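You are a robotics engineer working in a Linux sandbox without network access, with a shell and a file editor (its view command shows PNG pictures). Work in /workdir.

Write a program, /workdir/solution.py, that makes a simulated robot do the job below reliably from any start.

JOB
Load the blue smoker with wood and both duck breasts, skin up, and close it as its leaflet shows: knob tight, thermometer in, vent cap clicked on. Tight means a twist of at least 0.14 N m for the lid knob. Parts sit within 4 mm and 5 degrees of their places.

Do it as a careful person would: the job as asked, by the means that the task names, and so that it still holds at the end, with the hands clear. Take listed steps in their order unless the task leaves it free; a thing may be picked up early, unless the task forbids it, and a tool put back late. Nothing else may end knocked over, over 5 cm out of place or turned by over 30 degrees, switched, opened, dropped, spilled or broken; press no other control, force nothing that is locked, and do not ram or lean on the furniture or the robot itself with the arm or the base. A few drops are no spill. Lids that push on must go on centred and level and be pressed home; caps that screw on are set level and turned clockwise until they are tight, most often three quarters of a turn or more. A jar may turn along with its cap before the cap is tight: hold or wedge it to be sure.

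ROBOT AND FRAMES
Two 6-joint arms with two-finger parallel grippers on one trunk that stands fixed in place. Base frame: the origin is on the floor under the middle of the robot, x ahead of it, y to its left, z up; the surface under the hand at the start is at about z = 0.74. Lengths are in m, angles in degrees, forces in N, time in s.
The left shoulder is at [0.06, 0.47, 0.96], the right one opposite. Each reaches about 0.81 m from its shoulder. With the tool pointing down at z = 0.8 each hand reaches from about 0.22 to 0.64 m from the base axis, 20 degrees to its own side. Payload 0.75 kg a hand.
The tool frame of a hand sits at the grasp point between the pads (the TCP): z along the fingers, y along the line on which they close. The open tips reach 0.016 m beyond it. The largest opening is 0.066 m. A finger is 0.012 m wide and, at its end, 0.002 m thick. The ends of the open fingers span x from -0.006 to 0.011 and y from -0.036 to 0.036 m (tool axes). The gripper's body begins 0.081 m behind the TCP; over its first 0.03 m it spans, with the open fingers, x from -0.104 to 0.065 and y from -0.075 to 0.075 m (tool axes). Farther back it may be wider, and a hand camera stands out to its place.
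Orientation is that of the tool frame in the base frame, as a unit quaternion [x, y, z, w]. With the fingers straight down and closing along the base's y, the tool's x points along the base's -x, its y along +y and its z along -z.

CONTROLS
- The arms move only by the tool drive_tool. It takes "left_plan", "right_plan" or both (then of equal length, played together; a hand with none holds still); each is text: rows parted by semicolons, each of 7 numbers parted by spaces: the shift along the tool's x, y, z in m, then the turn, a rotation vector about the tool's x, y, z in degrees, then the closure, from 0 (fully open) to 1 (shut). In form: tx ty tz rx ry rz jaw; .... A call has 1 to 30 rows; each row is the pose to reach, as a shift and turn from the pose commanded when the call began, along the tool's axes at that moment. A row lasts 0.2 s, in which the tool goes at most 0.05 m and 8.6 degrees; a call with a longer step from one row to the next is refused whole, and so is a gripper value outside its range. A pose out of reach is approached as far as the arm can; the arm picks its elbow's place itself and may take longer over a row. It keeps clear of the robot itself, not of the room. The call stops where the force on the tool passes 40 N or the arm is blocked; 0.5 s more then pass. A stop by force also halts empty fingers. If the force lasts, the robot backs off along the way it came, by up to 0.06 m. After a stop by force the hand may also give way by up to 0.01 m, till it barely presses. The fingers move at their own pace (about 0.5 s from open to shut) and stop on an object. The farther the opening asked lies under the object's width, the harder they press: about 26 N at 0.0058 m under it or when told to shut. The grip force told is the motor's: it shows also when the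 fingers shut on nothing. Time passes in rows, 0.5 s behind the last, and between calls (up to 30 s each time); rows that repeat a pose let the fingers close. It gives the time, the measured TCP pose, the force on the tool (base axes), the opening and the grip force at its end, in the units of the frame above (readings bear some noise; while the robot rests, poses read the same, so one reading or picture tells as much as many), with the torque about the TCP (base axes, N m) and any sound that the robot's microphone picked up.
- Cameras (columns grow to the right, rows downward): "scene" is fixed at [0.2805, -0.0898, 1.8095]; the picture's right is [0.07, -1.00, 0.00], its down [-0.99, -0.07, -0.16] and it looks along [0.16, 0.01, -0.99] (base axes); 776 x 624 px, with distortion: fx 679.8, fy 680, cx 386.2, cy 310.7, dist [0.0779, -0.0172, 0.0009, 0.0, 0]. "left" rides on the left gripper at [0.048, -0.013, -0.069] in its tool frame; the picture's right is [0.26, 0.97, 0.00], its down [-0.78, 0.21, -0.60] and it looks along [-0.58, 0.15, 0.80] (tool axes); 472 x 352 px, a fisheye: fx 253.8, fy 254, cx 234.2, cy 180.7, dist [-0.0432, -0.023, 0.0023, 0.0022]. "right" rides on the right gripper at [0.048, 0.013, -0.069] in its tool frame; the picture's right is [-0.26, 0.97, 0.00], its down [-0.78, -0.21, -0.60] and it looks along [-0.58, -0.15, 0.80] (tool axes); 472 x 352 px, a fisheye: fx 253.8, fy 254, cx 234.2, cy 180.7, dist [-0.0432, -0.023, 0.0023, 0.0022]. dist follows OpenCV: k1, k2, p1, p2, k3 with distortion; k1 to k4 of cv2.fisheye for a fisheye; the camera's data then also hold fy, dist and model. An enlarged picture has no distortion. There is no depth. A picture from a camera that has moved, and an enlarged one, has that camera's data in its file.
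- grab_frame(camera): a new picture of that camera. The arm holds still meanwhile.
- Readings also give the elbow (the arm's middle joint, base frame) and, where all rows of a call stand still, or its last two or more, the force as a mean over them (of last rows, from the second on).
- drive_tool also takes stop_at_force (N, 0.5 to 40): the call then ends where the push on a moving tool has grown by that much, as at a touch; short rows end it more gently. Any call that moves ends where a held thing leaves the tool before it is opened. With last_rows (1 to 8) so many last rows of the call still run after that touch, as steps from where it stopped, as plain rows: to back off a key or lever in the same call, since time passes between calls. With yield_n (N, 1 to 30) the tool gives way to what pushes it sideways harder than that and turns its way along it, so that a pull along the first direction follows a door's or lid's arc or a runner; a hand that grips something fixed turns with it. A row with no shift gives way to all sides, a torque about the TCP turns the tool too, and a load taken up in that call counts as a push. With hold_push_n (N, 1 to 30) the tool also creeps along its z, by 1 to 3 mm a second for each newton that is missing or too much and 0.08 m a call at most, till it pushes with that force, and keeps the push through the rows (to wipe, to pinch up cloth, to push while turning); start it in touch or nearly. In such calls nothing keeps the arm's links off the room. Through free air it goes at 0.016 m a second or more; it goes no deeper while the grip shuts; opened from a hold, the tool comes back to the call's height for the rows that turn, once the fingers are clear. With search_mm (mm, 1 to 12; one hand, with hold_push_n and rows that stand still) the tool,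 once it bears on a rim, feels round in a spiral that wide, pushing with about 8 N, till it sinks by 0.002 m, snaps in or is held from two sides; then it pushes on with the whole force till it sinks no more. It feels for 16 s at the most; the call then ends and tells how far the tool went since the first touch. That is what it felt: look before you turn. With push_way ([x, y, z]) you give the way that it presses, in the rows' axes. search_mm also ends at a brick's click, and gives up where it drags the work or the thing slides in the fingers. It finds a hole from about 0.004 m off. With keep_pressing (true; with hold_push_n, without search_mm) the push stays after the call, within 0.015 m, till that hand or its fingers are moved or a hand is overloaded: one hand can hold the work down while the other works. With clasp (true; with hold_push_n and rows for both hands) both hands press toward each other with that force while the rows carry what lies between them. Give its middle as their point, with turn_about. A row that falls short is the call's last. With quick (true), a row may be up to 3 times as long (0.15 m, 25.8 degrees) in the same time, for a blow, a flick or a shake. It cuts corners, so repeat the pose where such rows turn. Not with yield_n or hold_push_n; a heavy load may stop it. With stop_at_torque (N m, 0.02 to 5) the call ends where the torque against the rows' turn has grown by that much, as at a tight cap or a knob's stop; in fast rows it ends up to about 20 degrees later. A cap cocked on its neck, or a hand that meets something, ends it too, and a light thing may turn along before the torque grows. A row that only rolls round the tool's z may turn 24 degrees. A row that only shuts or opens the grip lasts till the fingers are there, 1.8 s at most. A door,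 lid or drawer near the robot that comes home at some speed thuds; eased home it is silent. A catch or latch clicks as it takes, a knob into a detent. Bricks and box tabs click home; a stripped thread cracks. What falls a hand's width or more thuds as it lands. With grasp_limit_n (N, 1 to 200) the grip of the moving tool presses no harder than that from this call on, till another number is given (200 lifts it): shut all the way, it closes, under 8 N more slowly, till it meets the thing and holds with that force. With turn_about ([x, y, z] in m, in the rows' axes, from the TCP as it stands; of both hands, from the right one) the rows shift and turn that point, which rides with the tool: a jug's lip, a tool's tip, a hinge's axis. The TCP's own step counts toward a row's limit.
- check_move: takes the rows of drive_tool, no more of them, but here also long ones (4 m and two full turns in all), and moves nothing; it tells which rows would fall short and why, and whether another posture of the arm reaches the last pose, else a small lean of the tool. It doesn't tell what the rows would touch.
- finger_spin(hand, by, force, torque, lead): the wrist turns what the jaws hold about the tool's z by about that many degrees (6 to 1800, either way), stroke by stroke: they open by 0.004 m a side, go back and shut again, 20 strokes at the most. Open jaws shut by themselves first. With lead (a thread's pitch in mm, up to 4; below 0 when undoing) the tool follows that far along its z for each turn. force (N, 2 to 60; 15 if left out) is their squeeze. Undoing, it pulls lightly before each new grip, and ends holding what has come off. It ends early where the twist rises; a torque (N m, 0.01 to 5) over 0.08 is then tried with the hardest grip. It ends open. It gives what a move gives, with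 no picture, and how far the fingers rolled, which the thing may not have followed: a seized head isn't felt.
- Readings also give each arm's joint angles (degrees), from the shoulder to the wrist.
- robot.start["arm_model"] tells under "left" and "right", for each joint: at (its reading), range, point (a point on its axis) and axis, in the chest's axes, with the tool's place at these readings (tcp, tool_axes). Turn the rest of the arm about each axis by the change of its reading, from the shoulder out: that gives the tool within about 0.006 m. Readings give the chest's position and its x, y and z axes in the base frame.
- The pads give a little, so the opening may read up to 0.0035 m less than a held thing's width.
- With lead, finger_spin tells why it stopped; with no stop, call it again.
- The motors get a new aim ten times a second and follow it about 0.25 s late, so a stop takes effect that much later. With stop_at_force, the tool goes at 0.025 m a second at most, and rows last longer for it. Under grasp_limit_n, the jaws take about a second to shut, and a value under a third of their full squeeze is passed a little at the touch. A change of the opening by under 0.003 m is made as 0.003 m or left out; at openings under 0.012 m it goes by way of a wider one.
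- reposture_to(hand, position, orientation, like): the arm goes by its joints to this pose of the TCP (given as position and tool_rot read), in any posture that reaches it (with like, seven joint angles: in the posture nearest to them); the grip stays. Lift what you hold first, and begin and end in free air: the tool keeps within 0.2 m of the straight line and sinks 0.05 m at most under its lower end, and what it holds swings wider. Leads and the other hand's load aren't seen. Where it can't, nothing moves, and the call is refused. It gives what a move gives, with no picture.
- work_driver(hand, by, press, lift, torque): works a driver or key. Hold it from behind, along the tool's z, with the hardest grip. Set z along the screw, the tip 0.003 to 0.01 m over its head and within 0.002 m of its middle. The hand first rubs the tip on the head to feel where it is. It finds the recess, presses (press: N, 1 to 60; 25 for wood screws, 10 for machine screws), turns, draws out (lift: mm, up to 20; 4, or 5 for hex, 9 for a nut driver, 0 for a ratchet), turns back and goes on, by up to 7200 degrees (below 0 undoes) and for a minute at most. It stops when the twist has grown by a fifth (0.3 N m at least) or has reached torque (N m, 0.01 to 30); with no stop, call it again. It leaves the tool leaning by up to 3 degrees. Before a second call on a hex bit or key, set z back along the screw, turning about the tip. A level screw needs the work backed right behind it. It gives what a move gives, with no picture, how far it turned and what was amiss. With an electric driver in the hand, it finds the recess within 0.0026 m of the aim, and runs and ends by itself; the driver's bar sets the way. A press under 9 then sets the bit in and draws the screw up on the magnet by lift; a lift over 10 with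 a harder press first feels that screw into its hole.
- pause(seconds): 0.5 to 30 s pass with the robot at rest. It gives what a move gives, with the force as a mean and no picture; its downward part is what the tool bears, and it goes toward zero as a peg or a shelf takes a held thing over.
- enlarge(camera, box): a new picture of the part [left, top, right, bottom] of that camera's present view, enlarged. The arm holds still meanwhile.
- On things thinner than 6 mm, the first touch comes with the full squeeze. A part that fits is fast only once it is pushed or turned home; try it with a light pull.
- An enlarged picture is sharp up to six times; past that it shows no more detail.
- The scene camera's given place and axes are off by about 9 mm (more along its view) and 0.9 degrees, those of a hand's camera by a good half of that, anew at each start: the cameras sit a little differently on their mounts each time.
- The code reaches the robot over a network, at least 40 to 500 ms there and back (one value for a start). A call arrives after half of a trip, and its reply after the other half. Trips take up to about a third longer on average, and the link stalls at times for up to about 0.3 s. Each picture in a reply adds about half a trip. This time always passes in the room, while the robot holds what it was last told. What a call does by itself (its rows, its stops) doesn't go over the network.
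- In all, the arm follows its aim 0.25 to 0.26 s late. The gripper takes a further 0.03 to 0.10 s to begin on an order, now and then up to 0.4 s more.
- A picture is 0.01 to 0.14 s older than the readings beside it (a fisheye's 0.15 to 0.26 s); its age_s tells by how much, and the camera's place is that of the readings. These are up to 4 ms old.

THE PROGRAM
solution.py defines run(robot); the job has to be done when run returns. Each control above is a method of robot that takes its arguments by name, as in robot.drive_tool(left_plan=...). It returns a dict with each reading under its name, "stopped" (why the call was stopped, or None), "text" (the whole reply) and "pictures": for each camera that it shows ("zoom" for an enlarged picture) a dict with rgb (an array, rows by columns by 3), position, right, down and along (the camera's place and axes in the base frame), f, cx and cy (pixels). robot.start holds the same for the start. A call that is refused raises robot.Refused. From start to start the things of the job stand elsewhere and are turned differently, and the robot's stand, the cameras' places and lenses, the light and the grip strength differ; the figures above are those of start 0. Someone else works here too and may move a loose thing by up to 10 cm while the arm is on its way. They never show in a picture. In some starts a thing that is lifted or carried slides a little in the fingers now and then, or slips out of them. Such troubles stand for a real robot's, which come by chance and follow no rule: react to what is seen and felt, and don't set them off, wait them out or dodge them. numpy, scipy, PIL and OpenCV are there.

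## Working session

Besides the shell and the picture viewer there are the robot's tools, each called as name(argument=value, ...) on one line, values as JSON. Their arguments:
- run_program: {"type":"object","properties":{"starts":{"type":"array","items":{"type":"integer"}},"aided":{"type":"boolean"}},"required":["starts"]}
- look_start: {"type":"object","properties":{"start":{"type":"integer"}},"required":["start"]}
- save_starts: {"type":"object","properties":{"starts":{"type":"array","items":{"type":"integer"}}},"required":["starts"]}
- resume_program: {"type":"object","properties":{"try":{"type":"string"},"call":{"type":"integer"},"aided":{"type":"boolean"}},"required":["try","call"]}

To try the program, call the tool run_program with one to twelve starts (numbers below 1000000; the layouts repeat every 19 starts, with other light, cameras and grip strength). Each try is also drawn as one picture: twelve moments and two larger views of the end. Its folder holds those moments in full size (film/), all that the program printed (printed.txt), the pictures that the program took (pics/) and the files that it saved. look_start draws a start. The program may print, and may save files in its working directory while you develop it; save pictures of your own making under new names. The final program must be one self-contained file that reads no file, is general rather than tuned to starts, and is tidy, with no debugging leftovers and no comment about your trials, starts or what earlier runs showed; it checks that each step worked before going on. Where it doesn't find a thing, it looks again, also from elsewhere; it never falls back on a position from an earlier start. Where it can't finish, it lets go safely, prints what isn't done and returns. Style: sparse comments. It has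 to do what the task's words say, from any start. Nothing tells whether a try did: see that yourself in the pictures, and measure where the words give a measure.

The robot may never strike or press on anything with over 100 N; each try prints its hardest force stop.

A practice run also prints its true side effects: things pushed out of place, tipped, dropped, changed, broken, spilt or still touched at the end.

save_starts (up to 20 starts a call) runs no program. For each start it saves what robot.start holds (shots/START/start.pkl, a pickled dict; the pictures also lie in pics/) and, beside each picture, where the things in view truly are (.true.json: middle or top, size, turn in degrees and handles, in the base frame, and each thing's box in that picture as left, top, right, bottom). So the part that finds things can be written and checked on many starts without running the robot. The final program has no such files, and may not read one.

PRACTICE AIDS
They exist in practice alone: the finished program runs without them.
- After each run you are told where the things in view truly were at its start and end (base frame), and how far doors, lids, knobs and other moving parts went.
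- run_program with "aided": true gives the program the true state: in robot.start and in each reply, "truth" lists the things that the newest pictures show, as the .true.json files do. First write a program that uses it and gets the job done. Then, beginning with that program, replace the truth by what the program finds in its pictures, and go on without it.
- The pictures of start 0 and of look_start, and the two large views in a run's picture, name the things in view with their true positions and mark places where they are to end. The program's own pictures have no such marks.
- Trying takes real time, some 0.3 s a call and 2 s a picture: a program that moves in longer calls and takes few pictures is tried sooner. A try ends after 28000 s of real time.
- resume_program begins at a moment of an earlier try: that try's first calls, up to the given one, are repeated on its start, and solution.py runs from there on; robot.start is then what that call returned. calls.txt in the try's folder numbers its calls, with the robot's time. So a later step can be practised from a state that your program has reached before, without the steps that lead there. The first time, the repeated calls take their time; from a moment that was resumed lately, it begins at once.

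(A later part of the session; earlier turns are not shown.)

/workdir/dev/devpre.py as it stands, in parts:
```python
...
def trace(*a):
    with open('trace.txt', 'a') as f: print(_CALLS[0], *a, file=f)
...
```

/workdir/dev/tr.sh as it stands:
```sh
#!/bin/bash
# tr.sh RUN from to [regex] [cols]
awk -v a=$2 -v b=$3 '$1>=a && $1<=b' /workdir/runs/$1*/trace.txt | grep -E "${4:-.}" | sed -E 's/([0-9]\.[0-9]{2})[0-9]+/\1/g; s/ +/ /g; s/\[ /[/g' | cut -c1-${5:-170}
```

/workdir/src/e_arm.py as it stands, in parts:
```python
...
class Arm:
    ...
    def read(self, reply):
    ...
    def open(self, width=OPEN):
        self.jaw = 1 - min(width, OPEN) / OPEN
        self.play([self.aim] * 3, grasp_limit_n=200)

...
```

View /workdir/dev/v.png

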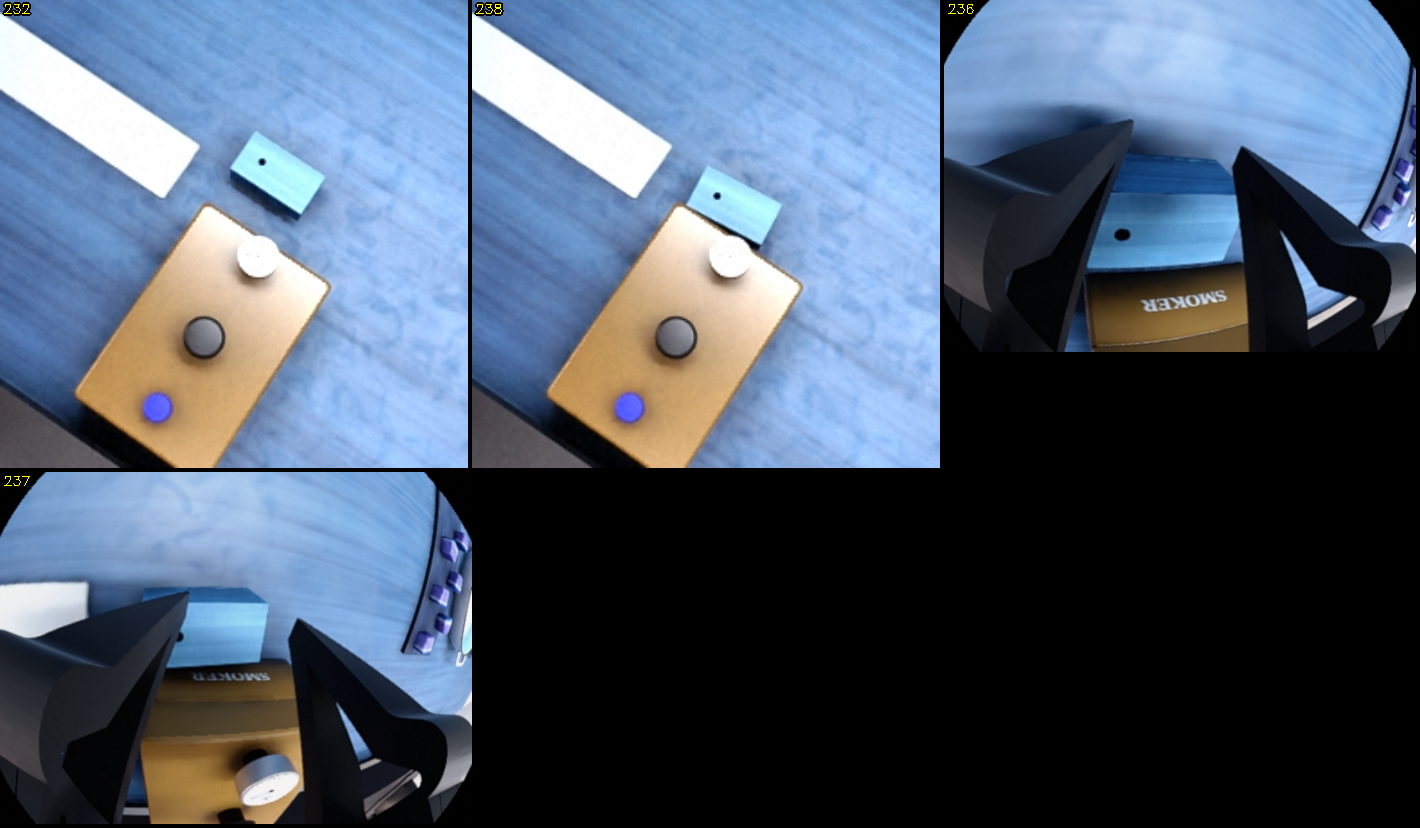

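```bash
cd /workdir/dev; grep -E "INSPECT duck|GRASP duck" ../runs/047_start149/trace.txt | cut -c1-120; a=$(grep -E "GRASP duck" ../runs/047_start149/trace.txt | head -1 | cut -d' ' -f1); ./tr.sh 047_start149 $a $((a+165)) 'AUDIT duck|GRASP|fit duck|REST|INSPECT' 170 | head -90
```

```text
501 GRASP duck 1 left (0, 0, 8) [364.3 345.5 747.9]
543 INSPECT duck 1 0.58 [ 3.3 45.3 49.5] 3.6 1.9
543 GRASP duck 1 left (0, 3, 4.5) [342.7  18.8 790. ]
582 INSPECT duck 1 0.65 [ 5.4 50.5 49.5] 6.7 2.4
582 GRASP duck 1 left (0, 6, 8) [347.9  16.6 789.9]
611 INSPECT duck 1 0.7 [-0.4 47.1 49.5] 0.6 0.1
611 GRASP duck 2 left (0, 0, 8) [383.4 203.5 747.9]
651 INSPECT duck 1 0.73 [-0.4 47.1 49.5] 0.6 0.1
651 INSPECT duck 2 0.52 [  0.3 -47.5  49.5] 1.0 1.2
501 INSPECT grid 0.65 [-1.3 0.2 46.4] 1.3 0.1
501 GRASP duck 1 left (0, 0, 8) [364.3 345.5 747.9]
506 fit duck 1 ok 0.76 71 [0.2 1.1 -0.8 0. 0. -0.2] sd [1.2 1.3 1.5 0.6 0.6 0.9]
508 fit duck 1 ok 0.7 65 [0.2 0.4 -0.7 0. 0. -0.3] sd [1.1 1.2 1.3 0.6 0.6 0.8]
508 fit duck 1 ok 0.7 65 [0.3 0.5 -0.8 -0.1 0. -0.4] sd [4.6 4.6 2.4 0.8 0.8 4.1]
511 fit duck 1 ok 0.61 56 [0.2 0.2 -0.2 0.1 0. -0.3] sd [1. 1.1 1.2 0.6 0.6 0.7]
511 fit duck 1 ok 0.62 57 [0.2 0.2 -0.2 0.1 -0. -0.5] sd [4.6 4.6 2.3 0.8 0.8 4.1]
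511 AUDIT duck 1 vs world err [-5.2 2.3 -0.2] yaw 0.7 tilt est 0.0 true 0 
514 fit duck 1 ok 0.76 58 [0.5 0.7 -0.4 -1.1 0.1 0.2] sd [1.3 1.5 1.6 2.1 1.6 1.6]
517 fit duck 1 ok 0.31 22 [0.5 1.4 0.3 0.3 0.1 0.1] sd [1. 1.1 1.4 1.2 1.6 0.8]
517 fit duck 1 ok 0.49 31 [0.4 1.7 0.4 2.2 0. -0.1] sd [1.1 2.3 2.4 3.2 1.7 1. ]
517 fit duck 1 ok 0.48 33 [0.1 1.7 1. 3.2 -0.1 0.5] sd [1.6 5.1 5.2 7.6 2.2 1.7]
517 fit duck 1 ok 0.48 31 [0.1 2.3 1.1 3.1 0. 0.6] sd [2.9 11.1 11.1 16.5 3.7 3.4]
517 AUDIT duck 1 vs pan err [1.1 0.6 0.5] yaw -0.8 tilt est 0.6 true 1 true rel [-0.8 48. 76. ] yaw 1.0
518 AUDIT duck 1 vs pan err [1.1 0.6 0.5] yaw -0.8 tilt est 0.6 true 1 true rel [-0.8 48. 76. ] yaw 1.0
520 fit duck 1 ok 0.38 25 [0.2 0.7 -0.7 0.8 0. 0. ] sd [0.9 1. 1.3 1.2 1.6 0.8]
520 fit duck 1 ok 0.59 38 [0.3 2.4 0.6 1.6 0.1 -0.3] sd [1.1 2.3 2.4 3.2 1.7 1. ]
520 fit duck 1 ok 0.59 38 [0.3 2.9 0.6 1.4 0.3 -0.5] sd [1.6 5.1 5.2 7.6 2.2 1.7]
520 fit duck 1 ok 0.52 31 [0.3 2.8 0.5 1.1 -0.1 -0.6] sd [2.9 11. 11.1 16.5 3.7 3.4]
520 AUDIT duck 1 vs pan err [0.6 2.8 0.3] yaw -1.4 tilt est 1.5 true 1 true rel [2.2 47. 79. ] yaw 1.0
521 AUDIT duck 1 vs pan err [1.6 2.8 0.3] yaw -1.4 tilt est 1.5 true 0 true rel [2.2 46. 79. ] yaw 1.0
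526 fit duck 1 ok 0.35 22 [0.4 0.6 0.8 0.2 -0. -0.1] sd [1. 1.3 1.5 1.4 1.7 0.8]
526 fit duck 1 ok 0.47 31 [0.1 0.4 1.8 1.7 -0.1 -0.1] sd [1.1 2.4 2.5 3.3 1.8 1. ]
526 fit duck 1 ok 0.35 18 [-0. 2.2 3.3 2. -0.2 -0.2] sd [1.6 5.2 5.2 7.6 2.2 1.7]
526 fit duck 1 ok 0.42 25 [0.5 4.3 10.1 11.1 -0.8 -1. ] sd [2.9 11.1 11.1 16.6 3.7 3.4]
526 AUDIT duck 1 vs pan err [0.7 2.5 1.6] yaw -1.3 tilt est 0.4 true 1 true rel [2.2 46. 55. ] yaw 1.0
527 AUDIT duck 1 vs pan err [0.7 2.5 1.6] yaw -1.3 tilt est 0.4 true 1 true rel [2.2 46. 55. ] yaw 1.0
530 REST duck 1.51
534 fit duck 1 ok 0.45 30 [0.2 -0.2 -0.1 0.1 0.1 -0.1] sd [0.9 1.1 1.3 1.3 1.6 0.8]
534 fit duck 1 ok 0.32 18 [0.4 1.7 1.4 0.8 0. -0.5] sd [1. 2.3 2.4 3.3 1.7 1. ]
534 fit duck 1 ok 0.45 24 [0.1 5.1 5.3 2.5 0.3 -0.7] sd [1.5 5.1 5.2 7.6 2.2 1.7]
534 fit duck 1 ok 0.44 24 [0.6 7.4 13. 10.2 1.1 -1.4] sd [2.9 11.1 11.1 16.5 3.7 3.4]
534 AUDIT duck 1 vs pan err [1.4 3.2 0.8] yaw -0.9 tilt est 0.2 true 0 true rel [3.2 45.1 50. ] yaw 1.0
535 AUDIT duck 1 vs pan err [1.4 3.1 0.8] yaw -0.9 tilt est 0.2 true 0 true rel [3.2 45.1 50. ] yaw 1.0
539 fit duck 1 ok 0.52 49 [-0.9 -3.5 0.7 -0.1 -0. 1.5] sd [2.2 2.2 1.5 0.6 0.6 2.1]
539 fit duck 1 ok 0.53 47 [-1. -3.5 1. -0.1 0. 1.7] sd [5. 5. 2.5 0.8 0.8 4.5]
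539 AUDIT duck 1 vs pan err [-0.2 -0. -0.6] yaw 0.5 tilt est 0.1 true 0 true rel [3.2 46.1 50. ] yaw 1.0
542 fit duck 2 BAD 0.91 79 [-0. -0.3 2.6 -0. 0. 0.2] sd [1.5 1.2 8.5 0.6 0.6 0.8]
543 fit duck 1 ok 0.58 53 [-0.2 -0.3 -3. -0. -0. 0.4] sd [2.4 2.5 8.1 0.6 0.6 1.8]
543 fit duck 1 ok 0.58 52 [-0.2 -0.3 -3.1 -0. -0. 0.5] sd [4.7 4.7 8.1 0.6 0.6 4.4]
543 INSPECT duck 1 0.58 [3.3 45.3 49.5] 3.6 1.9
543 AUDIT duck 1 vs pan err [-0.6 0.1 -0.6] yaw 0.9 tilt est 0.1 true 0 true rel [3.2 46.1 50. ] yaw 1.0
543 GRASP duck 1 left (0, 3, 4.5) [342.7 18.8 790. ]
548 fit duck 1 ok 0.54 54 [0.1 -0.5 0.5 -0.1 -0. 0.2] sd [1.2 1.3 1.5 0.6 0.6 0.9]
548 fit duck 1 ok 0.55 55 [0.1 -0.5 0.6 -0.1 -0. 0.3] sd [4.7 4.7 2.5 0.8 0.8 4.1]
550 fit duck 1 ok 0.51 49 [0. -0.1 0.2 -0.1 -0. 0. ] sd [1.1 1.1 1.3 0.6 0.6 0.9]
550 fit duck 1 ok 0.5 49 [-0.1 0.1 0.5 -0.1 -0. 0.2] sd [4.6 4.6 2.4 0.8 0.8 4.1]
556 fit duck 1 ok 0.43 37 [0.5 -0. 0.4 -0.1 0. 0.3] sd [1. 1. 1.1 0.6 0.6 0.7]
556 fit duck 1 ok 0.49 46 [1. 0.1 0.1 0.1 0. 1.4] sd [4.6 4.6 2.3 0.8 0.8 4.1]
556 AUDIT duck 1 vs world err [-2. 2.4 -0. ] yaw 1.5 tilt est 0.1 true 0 
558 fit duck 1 ok 0.48 38 [0.6 -0.2 -0.2 -1.1 0.1 0.4] sd [1.3 1.5 1.6 2.1 1.6 1.6]
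558 fit duck 1 ok 0.5 38 [0.7 -0.1 -0.6 -1.7 0.2 0.3] sd [1.4 2.5 2.6 3.7 1.7 1.7]
558 fit duck 1 ok 0.5 38 [0.7 -0.1 -0.7 -1.9 0.3 0.3] sd [1.8 5.2 5.2 7.8 2.2 2.2]
558 fit duck 1 ok 0.45 25 [1.5 8. 7. 1.4 0.8 -3.7] sd [3.1 11.1 11.1 16.6 3.7 3.8]
558 AUDIT duck 1 vs pan err [-0.1 0.9 -0.6] yaw 1.5 tilt est 1.0 true 0 true rel [4.2 46.1 50. ] yaw 1.0
563 fit duck 1 ok 0.44 31 [0.2 -0.2 -0.1 -0.4 -0. 0.1] sd [1. 1.1 1.4 1.3 1.6 0.9]
563 fit duck 1 ok 0.51 34 [0. 0.5 0.1 -1.1 0.1 0.4] sd [1.1 2.3 2.4 3.3 1.7 1.1]
563 fit duck 1 ok 0.48 28 [0.8 4.8 6.7 4.4 0.4 -2.4] sd [1.6 5.1 5.2 7.6 2.2 1.8]
563 fit duck 1 ok 0.56 34 [1.1 5.9 6.2 2.5 0.7 -3.6] sd [3. 11.1 11.1 16.5 3.7 3.5]
563 AUDIT duck 1 vs pan err [-0. 0.6 -1.1] yaw 1.1 tilt est 0.8 true 0 true rel [1.2 46. 52. ] yaw -1.0
564 AUDIT duck 1 vs pan err [-0. 0.6 -1.1] yaw 1.1 tilt est 0.8 true 0 true rel [1.2 46. 52. ] yaw -1.0
568 fit duck 1 ok 0.36 24 [0.3 0.3 0.3 -0.1 0.2 -0. ] sd [0.9 1. 1.3 1.2 1.6 0.8]
568 fit duck 1 ok 0.39 26 [0.4 0.4 0.3 -0.2 0.2 0. ] sd [1.1 2.3 2.4 3.2 1.7 1. ]
568 fit duck 1 ok 0.42 25 [0.8 4.9 5.1 3. 0.3 -1.5] sd [1.6 5.1 5.2 7.6 2.2 1.7]
568 fit duck 1 ok 0.54 32 [0.5 5. 5.3 2.8 0.5 -3. ] sd [3. 11. 11.1 16.5 3.7 3.5]
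568 AUDIT duck 1 vs pan err [0.4 4.9 4.6] yaw -2.2 tilt est 2.3 true 0 true rel [0.2 47. 53. ] yaw -1.0
569 AUDIT duck 1 vs pan err [0.4 4.9 4.6] yaw -2.2 tilt est 2.3 true 0 true rel [0.2 47. 53. ] yaw -1.0
573 fit duck 1 ok 0.35 21 [0.7 0. -0.1 0.3 -0.1 -0.5] sd [1.1 1.3 1.6 1.4 2.6 0.9]
573 fit duck 1 ok 0.43 25 [0.7 -0.9 -0.1 1.5 0.2 -0.3] sd [1.2 2.4 2.5 3.3 2.7 1.1]
573 fit duck 1 ok 0.51 28 [1.2 3. 8.7 10. 0.9 -1. ] sd [1.7 5.2 5.2 7.6 3. 1.8]
573 fit duck 1 ok 0.5 25 [1.1 5.1 9. 8.6 1.5 -2. ] sd [3. 11.1 11.1 16.5 4.2 3.5]
573 AUDIT duck 1 vs pan err [1.8 5.3 12.1] yaw -2.0 tilt est 10.8 true 0 true rel [5.2 48.1 50. ] yaw 1.0
574 AUDIT duck 1 vs pan err [1.8 5.3 12.1] yaw -2.0 tilt est 10.8 true 0 true rel [5.2 48.1 50. ] yaw 1.0
578 fit duck 1 ok 0.3 28 [0.8 -5.3 0.5 -0.1 0. 1.2] sd [2.2 2.2 1.5 0.6 0.6 2.1]
578 fit duck 1 ok 0.51 48 [1. -8.3 0.6 -0.1 0. 3.1] sd [5. 5. 2.5 0.8 0.8 4.5]
578 AUDIT duck 1 vs pan err [-0.6 1.1 -0.6] yaw -0.0 tilt est 0.2 true 0 true rel [5.1 51.1 50. ] yaw 2.0
581 fit duck 2 BAD 0.91 80 [0. -0.2 2.6 -0. 0. 0.2] sd [1.5 1.2 8.5 0.6 0.6 0.8]
582 fit duck 1 ok 0.65 60 [0.4 -1.7 -3.4 -0. -0. 0.5] sd [3. 3.1 8.1 0.6 0.6 1.8]
582 fit duck 1 ok 0.66 61 [0.5 -1.7 -3.7 -0. -0. 0.5] sd [5. 5.1 8.1 0.6 0.6 4.4]
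582 INSPECT duck 1 0.65 [5.4 50.5 49.5] 6.7 2.4
582 AUDIT duck 1 vs pan err [-0.5 -0.1 -0.6] yaw 0.4 tilt est 0.2 true 0 true rel [5.1 51.1 50. ] yaw 2.0
582 GRASP duck 1 left (0, 6, 8) [347.9 16.6 789.9]
587 fit duck 1 ok 0.48 46 [0.2 -0.8 0.1 0. -0. -0.1] sd [1.2 1.3 1.5 0.6 0.6 0.9]
587 fit duck 1 ok 0.48 46 [0.2 -0.9 0.1 0. -0. -0.1] sd [4.7 4.7 2.5 0.8 0.8 4.1]
589 fit duck 1 ok 0.46 43 [0.2 -0.1 -0.3 0. 0. 0.1] sd [1.1 1.2 1.3 0.6 0.6 0.9]
589 fit duck 1 ok 0.5 47 [0.4 -0. 0.2 0. -0. 1.1] sd [4.6 4.6 2.4 0.8 0.8 4.1]
594 fit duck 1 ok 0.44 42 [0.2 0.1 0.2 -0. -0. 0.3] sd [1. 1.1 1.1 0.6 0.6 0.8]
594 fit duck 1 ok 0.48 45 [0.3 0.2 0.1 0. -0. 0.7] sd [4.6 4.6 2.3 0.8 0.8 4.1]
594 AUDIT duck 1 vs world err [-1.9 1.2 -0.1] yaw 0.9 tilt est 0.2 true 0 
596 fit duck 1 ok 0.46 34 [-0.1 -0.2 0.4 -0.6 -0.3 0.3] sd [1.3 1.5 1.6 2.1 1.6 1.6]
```

```bash
cd /workdir/dev; cat > st4.py <<'E'
import glob,re,numpy as np,sys
num=lambda s:[float(x) for x in re.findall(r'-?\d+\.?\d*',s)]
LEAST=dict(grid=.45,duck=.45,block=.6)
rows=[]; n=0; miss=[]
for d in sorted(sum((glob.glob(f'/workdir/runs/{p}*/trace.txt') for p in sys.argv[1:]),[])):
    L=open(d).read().split('\n')
    for i,l in enumerate(L):
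        if not re.match(r'\d+ look ',l): continue
        call=l.split()[0]; fits=[]; j=i+1; name=None
        while j<len(L) and L[j].startswith(call+' '):
            m=re.match(r'\d+ +fit (\w+(?: \d)?) (ok|BAD) (.*)',L[j])
            if m and name in (None,m.group(1)) and m.group(1) not in('left','right'):
                name=m.group(1); v=num(m.group(3)); fits.append((m.group(2)=='ok',v[0],v[1],v[2:8],v[8:14]))
            elif m and name: break
            j+=1
        if not name: continue
        aud=next((x for x in L[i+1:i+22] if x.startswith(call+' ') and f'AUDIT {name} vs' in x and 'world' not in x),None)
        if not aud or (len(fits)>1 and max(fits[1][4][3:5])<2.5): continue
        e=num(aud.split('err')[1])[:4]; s=name.split()[0]; n+=1
        most=0; k=-1
        for q,(ok,sh,c,step,sd) in enumerate(fits):
            if ok and sh>most+(.02 if not(q and most) else .15) and (sh>LEAST.get(s,.55)+.05 or not q): most,k=sh,q
        tag=f"{d.split('/')[3]} {call} {s:6}"
        if k>0 and np.linalg.norm(fits[k][3][:3])>2: rows.append(f"{tag} k{k} shares {[f[1] for f in fits]} n {fits[k][2]:.0f} step {fits[k][3]} err {e} {'FALSE' if np.linalg.norm(e[:3])>3.5 else ''}")
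        elif np.linalg.norm(e[:3])>4.5: miss.append(f"{tag} k{k} shares {[f[1] for f in fits]} err {e}")
print(n); print('\n'.join(rows)); print('--- big errors otherwise'); print('\n'.join(miss[:60]))
E
python3 st4.py 036 037 038 039 040 041 042 044 047 | cut -c1-200
```

```text
1907
036_start104 610 guard  k2 shares [0.42, 0.37, 0.72, 0.8] n 46 step [-0.3, -2.4, 0.3, 0.1, -0.3, 0.3] err [-0.1, 7.5, -2.1, -1.3] FALSE
036_start104 643 guard  k1 shares [0.49, 0.74] n 40 step [1.1, 0.9, -2.4, 0.5, -0.1, -0.4] err [2.8, -0.8, -0.9, -0.3] 
036_start105 503 grid   k1 shares [0.22, 0.64, 0.66, 0.67] n 109 step [0.0, 5.3, 1.1, 14.0, -0.7, -0.3] err [-0.0, -1.2, 1.7, -0.1] 
036_start32 320 block  k1 shares [0.28, 0.82] n 38 step [3.6, -0.2, -0.6, -0.1, -2.8, 0.4] err [-0.5, 0.5, -0.1, 1.0] 
036_start32 493 duck   k2 shares [0.26, 0.39, 0.53, 0.5] n 43 step [0.0, -1.0, -5.1, 2.6, -0.1, 2.0] err [-0.3, -2.7, -2.9, -1.3] FALSE
036_start32 549 duck   k3 shares [0.25, 0.39, 0.5, 0.58] n 47 step [0.2, 0.7, -3.8, -2.1, -0.6, -3.1] err [0.8, 0.2, -2.2, -1.3] 
036_start35 661 lid    k2 shares [0.32, 0.65, 0.83] n 60 step [5.4, 0.9, 0.5, 0.0, 0.1, -0.8] err [-1.8, 0.8, -0.9, 0.3] 
036_start35 786 cap    k2 shares [0.4, 0.6, 0.92] n 25 step [0.8, -1.8, -4.3, -2.9, 0.2, -0.1] err [0.1, -2.9, -2.9, 6.0] FALSE
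037_start110 470 guard  k3 shares [0.48, 0.52, 0.57, 0.65] n 47 step [-1.1, 1.0, -5.4, 1.1, -0.4, -0.3] err [-1.2, 0.7, -6.6, -0.3] FALSE
037_start110 478 guard  k1 shares [0.4, 0.86] n 57 step [-1.4, -0.9, 5.7, -0.3, 0.2, -0.4] err [-0.4, 0.1, -1.0, -0.4] 
040_start117 261 block  k1 shares [0.0, 0.9] n 38 step [2.5, -0.1, 0.2, 0.4, -1.1, 0.1] err [-0.9, -0.6, 0.1, 0.3] 
040_start117 617 lid    k1 shares [0.01, 0.94] n 52 step [-0.1, -0.0, -6.0, 0.3, 0.0, -0.1] err [-1.1, 0.1, -0.4, 0.6] 
040_start121 315 block  k1 shares [0.06, 0.89] n 38 step [-0.0, -3.5, 1.1, -1.0, 0.1, -0.2] err [0.4, 0.6, 2.2, -0.4] 
040_start121 381 block  k1 shares [0.04, 0.8] n 39 step [-3.7, 0.2, 1.5, -0.3, -2.2, 0.1] err [-0.7, 0.2, 0.2, -1.0] 
040_start121 477 grid   k1 shares [0.33, 0.63, 0.63, 0.51] n 114 step [0.0, -0.1, -2.6, 0.3, 0.5, 0.0] err [-0.9, 1.1, 1.3, -0.7] 
040_start121 525 duck   k2 shares [0.38, 0.49, 0.55, 0.58] n 30 step [0.1, 3.3, 2.5, 1.1, -0.1, -1.1] err [0.7, 3.1, 1.5, -2.0] FALSE
044_start127 368 guard  k2 shares [0.42, 0.53, 0.82] n 54 step [-0.5, -2.9, 0.1, 0.7, 0.0, -0.2] err [0.4, 1.2, -0.7, -0.1] 
044_start127 374 guard  k1 shares [0.22, 0.71, 0.7, 0.79] n 47 step [-2.1, -0.1, -2.2, -0.1, 0.7, 0.2] err [-1.5, 3.0, -2.6, 0.1] FALSE
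044_start127 387 guard  k1 shares [0.13, 0.87] n 55 step [-0.5, 0.4, 2.6, 0.2, -0.6, -0.0] err [0.6, 0.2, -0.3, -0.1] 
044_start127 475 duck   k3 shares [0.15, 0.37, 0.49, 0.59] n 37 step [0.0, -0.3, -4.5, 2.0, -0.4, 2.8] err [-0.5, -1.5, -1.0, -0.1] 
044_start128 256 block  k1 shares [0.07, 0.98] n 44 step [-2.0, -0.1, 0.9, -0.2, 1.4, 0.1] err [-0.2, -1.7, -0.8, 0.6] 
044_start128 579 lid    k1 shares [0.03, 0.91] n 66 step [-0.2, 0.1, -3.5, -0.1, 0.4, 0.3] err [1.5, 0.1, 0.9, 0.5] 
044_start129 367 block  k1 shares [0.33, 0.92] n 40 step [-3.9, 0.1, 1.4, -0.1, 1.5, 0.2] err [0.9, 0.1, 0.4, 0.4] 
044_start129 614 lid    k1 shares [0.41, 0.68, 0.8, 0.73] n 54 step [1.5, -1.2, -2.6, -0.7, -1.1, 0.0] err [-2.4, 0.1, 1.2, -0.3] 
044_start131 452 guard  k1 shares [0.08, 0.75] n 49 step [-0.2, 0.2, -5.5, 0.4, 0.3, -0.1] err [0.7, 1.0, -1.5, -0.0] 
044_start132 320 block  k3 shares [0.15, 0.71, 0.84, 0.92] n 37 step [0.1, 1.5, 5.1, 17.7, -1.4, -0.2] err [0.9, -2.5, 3.2, -0.3] FALSE
044_start132 408 guard  k1 shares [0.17, 0.85] n 58 step [-0.7, 1.7, -5.5, -0.2, -0.5, 0.3] err [0.2, -0.2, -0.5, -0.8] 
044_start134 339 block  k1 shares [0.06, 0.88] n 48 step [-2.1, -0.1, -2.0, -0.1, 1.0, -0.4] err [0.5, -0.4, -1.0, -1.7] 
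044_start134 432 guard  k2 shares [0.33, 0.52, 0.63, 0.69] n 43 step [-2.6, 0.9, -3.3, 2.7, 1.0, -0.3] err [-2.1, 1.2, -4.1, -0.5] FALSE
044_start134 469 guard  k2 shares [0.5, 0.62, 0.79] n 45 step [-2.4, -0.5, 2.4, -1.2, -0.5, -0.4] err [-1.1, -0.1, -1.3, -1.3] 
044_start135 601 lid    k2 shares [0.26, 0.5, 0.64, 0.66] n 51 step [-0.6, -2.4, -1.7, -1.5, -0.1, 0.3] err [-1.8, -0.6, -1.1, -0.7] 
044_start138 318 block  k1 shares [0.44, 0.87] n 39 step [1.9, 0.2, 2.2, 0.3, -0.4, 0.0] err [2.1, -0.3, 0.7, -1.9] 
047_start139 362 block  k1 shares [0.0, 0.93] n 41 step [-2.4, 0.1, 0.2, -0.1, 1.9, -0.3] err [0.7, -1.5, 0.5, 0.6] 
047_start139 701 lid    k1 shares [0.29, 0.9] n 74 step [-1.0, -0.4, -2.3, -0.5, 0.8, 0.3] err [-0.2, -1.4, 1.6, -0.0] 
047_start141 347 block  k2 shares [0.32, 0.61, 0.85] n 32 step [-0.7, -0.9, 6.3, 6.7, -1.9, 0.8] err [-2.1, -2.4, 5.0, 0.6] FALSE
047_start144 521 duck   k2 shares [0.33, 0.53, 0.74] n 54 step [0.4, -0.1, -5.4, 0.1, 0.7, -1.5] err [1.0, -1.5, -1.9, 1.6] 
047_start146 364 guard  k1 shares [0.11, 0.78] n 53 step [-0.1, 0.1, -3.2, 0.2, 0.2, -0.2] err [0.7, -0.1, -0.1, -0.0] 
047_start146 471 duck   k1 shares [0.3, 0.59, 0.6, 0.55] n 38 step [-0.2, 0.6, -3.3, 0.7, -0.1, 0.7] err [0.7, 1.0, -0.6, -1.5] 
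047_start147 382 block  k1 shares [0.16, 0.92] n 42 step [-1.8, 0.3, 1.2, 0.1, 1.1, 0.1] err [0.8, 0.2, 0.9, 0.9] 
047_start149 520 duck   k1 shares [0.38, 0.59, 0.59, 0.52] n 38 step [0.3, 2.4, 0.6, 1.6, 0.1, -0.3] err [0.6, 2.8, 0.3, -1.4] 
047_start149 568 duck   k3 shares [0.36, 0.39, 0.42, 0.54] n 32 step [0.5, 5.0, 5.3, 2.8, 0.5, -3.0] err [0.4, 4.9, 4.6, -2.2] FALSE
047_start149 573 duck   k2 shares [0.35, 0.43, 0.51, 0.5] n 28 step [1.2, 3.0, 8.7, 10.0, 0.9, -1.0] err [1.8, 5.3, 12.1, -2.0] FALSE
047_start149 628 duck   k3 shares [0.46, 0.56, 0.59, 0.62] n 37 step [0.1, 1.9, 0.7, -1.0, 0.0, -1.2] err [0.9, -0.2, -0.6, -0.4] 
047_start149 781 cap    k2 shares [0.38, 0.7, 0.93] n 28 step [0.7, -1.2, -2.8, -2.5, 0.3, -0.1] err [1.2, -1.8, -3.1, 0.0] FALSE
047_start150 324 block  k1 shares [0.07, 0.92] n 45 step [-0.4, -3.5, 0.8, -1.3, 0.2, 0.1] err [-0.3, -1.9, 1.1, 1.2] 
--- big errors otherwise
036_start100 429 grid   k0 shares [0.53] err [3.9, 3.6, -0.5, -5.5]
036_start100 432 grid   k0 shares [0.54] err [3.2, 3.4, 0.3, -5.4]
036_start100 438 grid   k0 shares [0.54] err [2.7, 3.8, -0.1, -5.0]
036_start100 446 grid   k0 shares [0.56] err [2.8, 3.9, -0.8, -4.9]
036_start100 497 grid   k0 shares [0.74] err [0.7, -4.6, -0.9, -1.1]
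036_start101 620 lid    k0 shares [0.73] err [-4.2, -0.7, -2.0, -0.0]
036_start103 251 block  k0 shares [0.65] err [3.3, 0.1, 3.4, -0.4]
036_start103 255 block  k0 shares [0.87] err [3.5, -0.5, 3.4, -0.4]
036_start104 605 guard  k0 shares [0.39, 0.58, 0.59, 0.57] err [0.1, 4.9, -1.0, -0.0]
036_start105 481 grid   k1 shares [0.26, 0.56, 0.57, 0.34] err [-0.5, -6.4, 1.3, -1.1]
036_start105 486 grid   k0 shares [0.54] err [0.4, -6.6, 2.4, -0.9]
036_start32 507 duck   k0 shares [0.52] err [-0.7, -3.6, -2.8, -1.1]
037_start110 356 block  k0 shares [0.89] err [-3.6, 2.4, 1.3, -2.0]
044_start127 384 guard  k0 shares [0.67] err [0.5, 2.8, -3.7, -0.1]
044_start131 803 thermometer k0 shares [0.57] err [0.4, -1.5, -4.7, 0.5]
044_start134 437 guard  k1 shares [0.25, 0.64, 0.7, 0.61] err [1.1, 2.0, -4.0, -0.4]
044_start138 520 duck   k0 shares [0.49, 0.46, 0.43, 0.64] err [-1.1, 1.6, 5.2, 3.1]
044_start138 525 duck   k0 shares [0.51] err [-0.8, 1.9, 4.9, 2.7]
047_start139 440 guard  k0 shares [0.7] err [-5.4, -0.4, 0.6, 0.8]
047_start139 446 guard  k0 shares [0.7] err [-5.4, -1.0, 0.3, 0.1]
047_start139 455 guard  k0 shares [0.78] err [-4.6, -0.2, 0.5, 0.1]
047_start139 470 guard  k0 shares [0.75] err [-4.5, -0.5, -0.6, -0.1]
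047_start141 349 block  k0 shares [0.7] err [-1.4, -1.4, 5.3, 0.2]
047_start141 353 block  k0 shares [0.8] err [-0.4, -2.0, 5.6, 0.9]
047_start141 356 block  k0 shares [0.77] err [-0.1, -1.5, 4.5, 1.9]
047_start147 384 block  k0 shares [0.96] err [4.6, 0.6, 1.6, 0.8]
```

```bash
cd /workdir/dev; for s in 140 150; do a=$(grep -E "not seen in the hand" ../runs/047_start$s/trace.txt | head -1 | cut -d' ' -f1); ./tr.sh 047_start$s $((a-16)) $a 'AUDIT duck|GRASP|fit duck|look|zoom' 150 | tail -22; echo; done
```

```text
576 fit duck 2 ok 0.36 24 [-0.1 -0. -0.9 0.5 -0. 0.2] sd [0.9 1.1 1.2 1.1 1.5 0.7]
576 fit duck 2 ok 0.37 26 [-0.1 -0.2 -1. 0.8 -0.1 0.3] sd [1. 2.3 2.4 3.2 1.6 1. ]
576 fit duck 2 ok 0.5 33 [0. 0.2 -3. -2.2 -0.2 1.1] sd [1.5 5.1 5.2 7.6 2.1 1.7]
576 fit duck 2 ok 0.34 19 [1. 8.6 7.5 6.1 1.2 -2. ] sd [2.9 11.1 11.1 16.5 3.6 3.4]
576 AUDIT duck 2 vs pan err [1.1 0.1 1.5] yaw -1.0 tilt est 0.1 true 1 true rel [-0.8 -46. 56. ] yaw 1.0
577 zoom #182
577 AUDIT duck 2 vs pan err [1.1 1.1 1.5] yaw -1.0 tilt est 0.1 true 1 true rel [0.2 -46. 56. ] yaw 1.0
581 look left #183 at [250.6 -40.5 818.3] q [-69.5 47.2 62.5 -1.3 69.1 18.5]
581 fit duck 2 ok 0.35 21 [0. 0.5 -0.4 0.3 -0.1 -0.1] sd [0.9 1. 1.2 1.1 1.5 0.7]
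581 fit duck 2 ok 0.44 29 [0. 1.4 0.1 0.5 -0. -0.2] sd [1. 2.2 2.3 3.2 1.6 0.9]
581 fit duck 2 ok 0.44 31 [0.1 -0.2 -2.5 -1.9 -0.1 0.7] sd [1.5 5.1 5.1 7.6 2.1 1.7]
581 fit duck 2 ok 0.45 24 [1.1 8. 6.5 4.5 1.5 -2.4] sd [2.9 11. 11.1 16.5 3.6 3.4]
581 AUDIT duck 2 vs pan err [0.6 0.4 1.4] yaw -1.1 tilt est 0.2 true 1 true rel [1.2 -47. 57. ] yaw 1.0
582 zoom #184
582 AUDIT duck 2 vs pan err [0.6 0.4 2.4] yaw -1.1 tilt est 0.2 true 1 true rel [1.2 -47. 56. ] yaw 1.0
586 look left #185 at [250.7 -38.6 814.6] q [-69.5 47.7 62.3 -1.1 69.6 18.4]
586 fit duck 2 BAD 0.3 18 [0.2 -0.2 -0.2 0.1 -0. 0.1] sd [0.9 1. 1.2 1. 1.4 0.7]
586 fit duck 2 ok 0.4 26 [-0.2 -0. -2. -2. -0.1 0.4] sd [1. 2.2 2.3 3.2 1.6 0.9]
586 fit duck 2 ok 0.45 31 [0. 0. -2. -2.7 -0.1 0.8] sd [1.5 5.1 5.1 7.6 2.1 1.7]
586 fit duck 2 ok 0.41 23 [1.3 7.2 9.5 8.1 1.2 -2.3] sd [2.9 11. 11.1 16.5 3.6 3.4]
586 AUDIT duck 2 vs pan err [1.5 1.2 1.9] yaw -1.1 tilt est 0.7 true 1 true rel [0.2 -48. 53. ] yaw 1.0
587 zoom #186

558 look left #195 at [362.6 193.4 825.2] q [-35. 18. 115.2 -23.4 38.4 71.9]
558 fit duck 1 ok 0.44 32 [-2.8 1. -2.2 0.1 -0.1 0.1] sd [1.7 1.8 1.8 0.6 0.7 0.9]
558 fit duck 1 ok 0.68 49 [-2.4 -3.1 -4.8 0. -0. -0.6] sd [4.8 4.9 2.7 0.8 0.8 4.1]
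560 look left #196 at [359.1 191.2 789.8] q [-35.6 23.3 116.2 -26.6 32.8 75.6]
560 fit duck 1 ok 0.64 54 [-0.7 -1. -0.5 0. -0. -0.1] sd [1.4 1.6 1.3 0.6 0.6 1. ]
560 fit duck 1 ok 0.66 55 [-0.7 -1.1 -0.6 0. -0. -0.3] sd [4.7 4.8 2.4 0.8 0.8 4.2]
566 look left #197 at [363. 190.9 768.7] q [-35.9 27.1 115.7 -27.7 29.8 77.1]
566 fit duck 1 ok 0.51 40 [-0.4 -1.3 -0.2 0. -0.1 -0.1] sd [1. 1.3 1.1 0.6 0.6 0.8]
566 fit duck 1 ok 0.52 40 [-0.6 -1.4 -0.4 -0.1 -0.1 -0.5] sd [4.6 4.7 2.3 0.7 0.8 4.1]
566 AUDIT duck 1 vs world err [3.5 -6.6 -0.1] yaw -0.7 tilt est 0.0 true 0 
569 look left #198 at [364.7 191.3 791.7] q [-35.7 23.9 115.3 -25.7 33. 75. ]
569 fit duck 1 ok 0.65 43 [0.4 -0.5 -0.3 -0.4 0. 0.1] sd [1.3 1.5 1.6 2.1 1.6 1.6]
573 look left #199 at [249.8 -104.5 837.9] q [-69.1 48. 57.8 -8.9 58.8 20.8]
573 fit duck 1 BAD 0.2 15 [-1.2 -0.5 -0.8 -0.3 -0.3 0.3] sd [1. 1.2 1.3 1.1 1.5 0.8]
573 fit duck 1 ok 0.39 28 [-0.1 0.4 -3.4 0. -0.1 1. ] sd [1.1 2.3 2.4 3.2 1.6 1. ]
573 fit duck 1 ok 0.42 29 [0. 0.6 -3.5 -0.1 -0. 1.4] sd [1.6 5.1 5.2 7.6 2.1 1.7]
573 fit duck 1 ok 0.47 32 [0. -0. -3.4 0.8 -0.8 1.8] sd [2.9 11.1 11.1 16.5 3.6 3.4]
573 AUDIT duck 1 vs pan err [-1. -0.9 2.3] yaw -1.5 tilt est 0.3 true 2 true rel [-4.7 -41.9 74. ] yaw 2.0
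574 zoom #200
```

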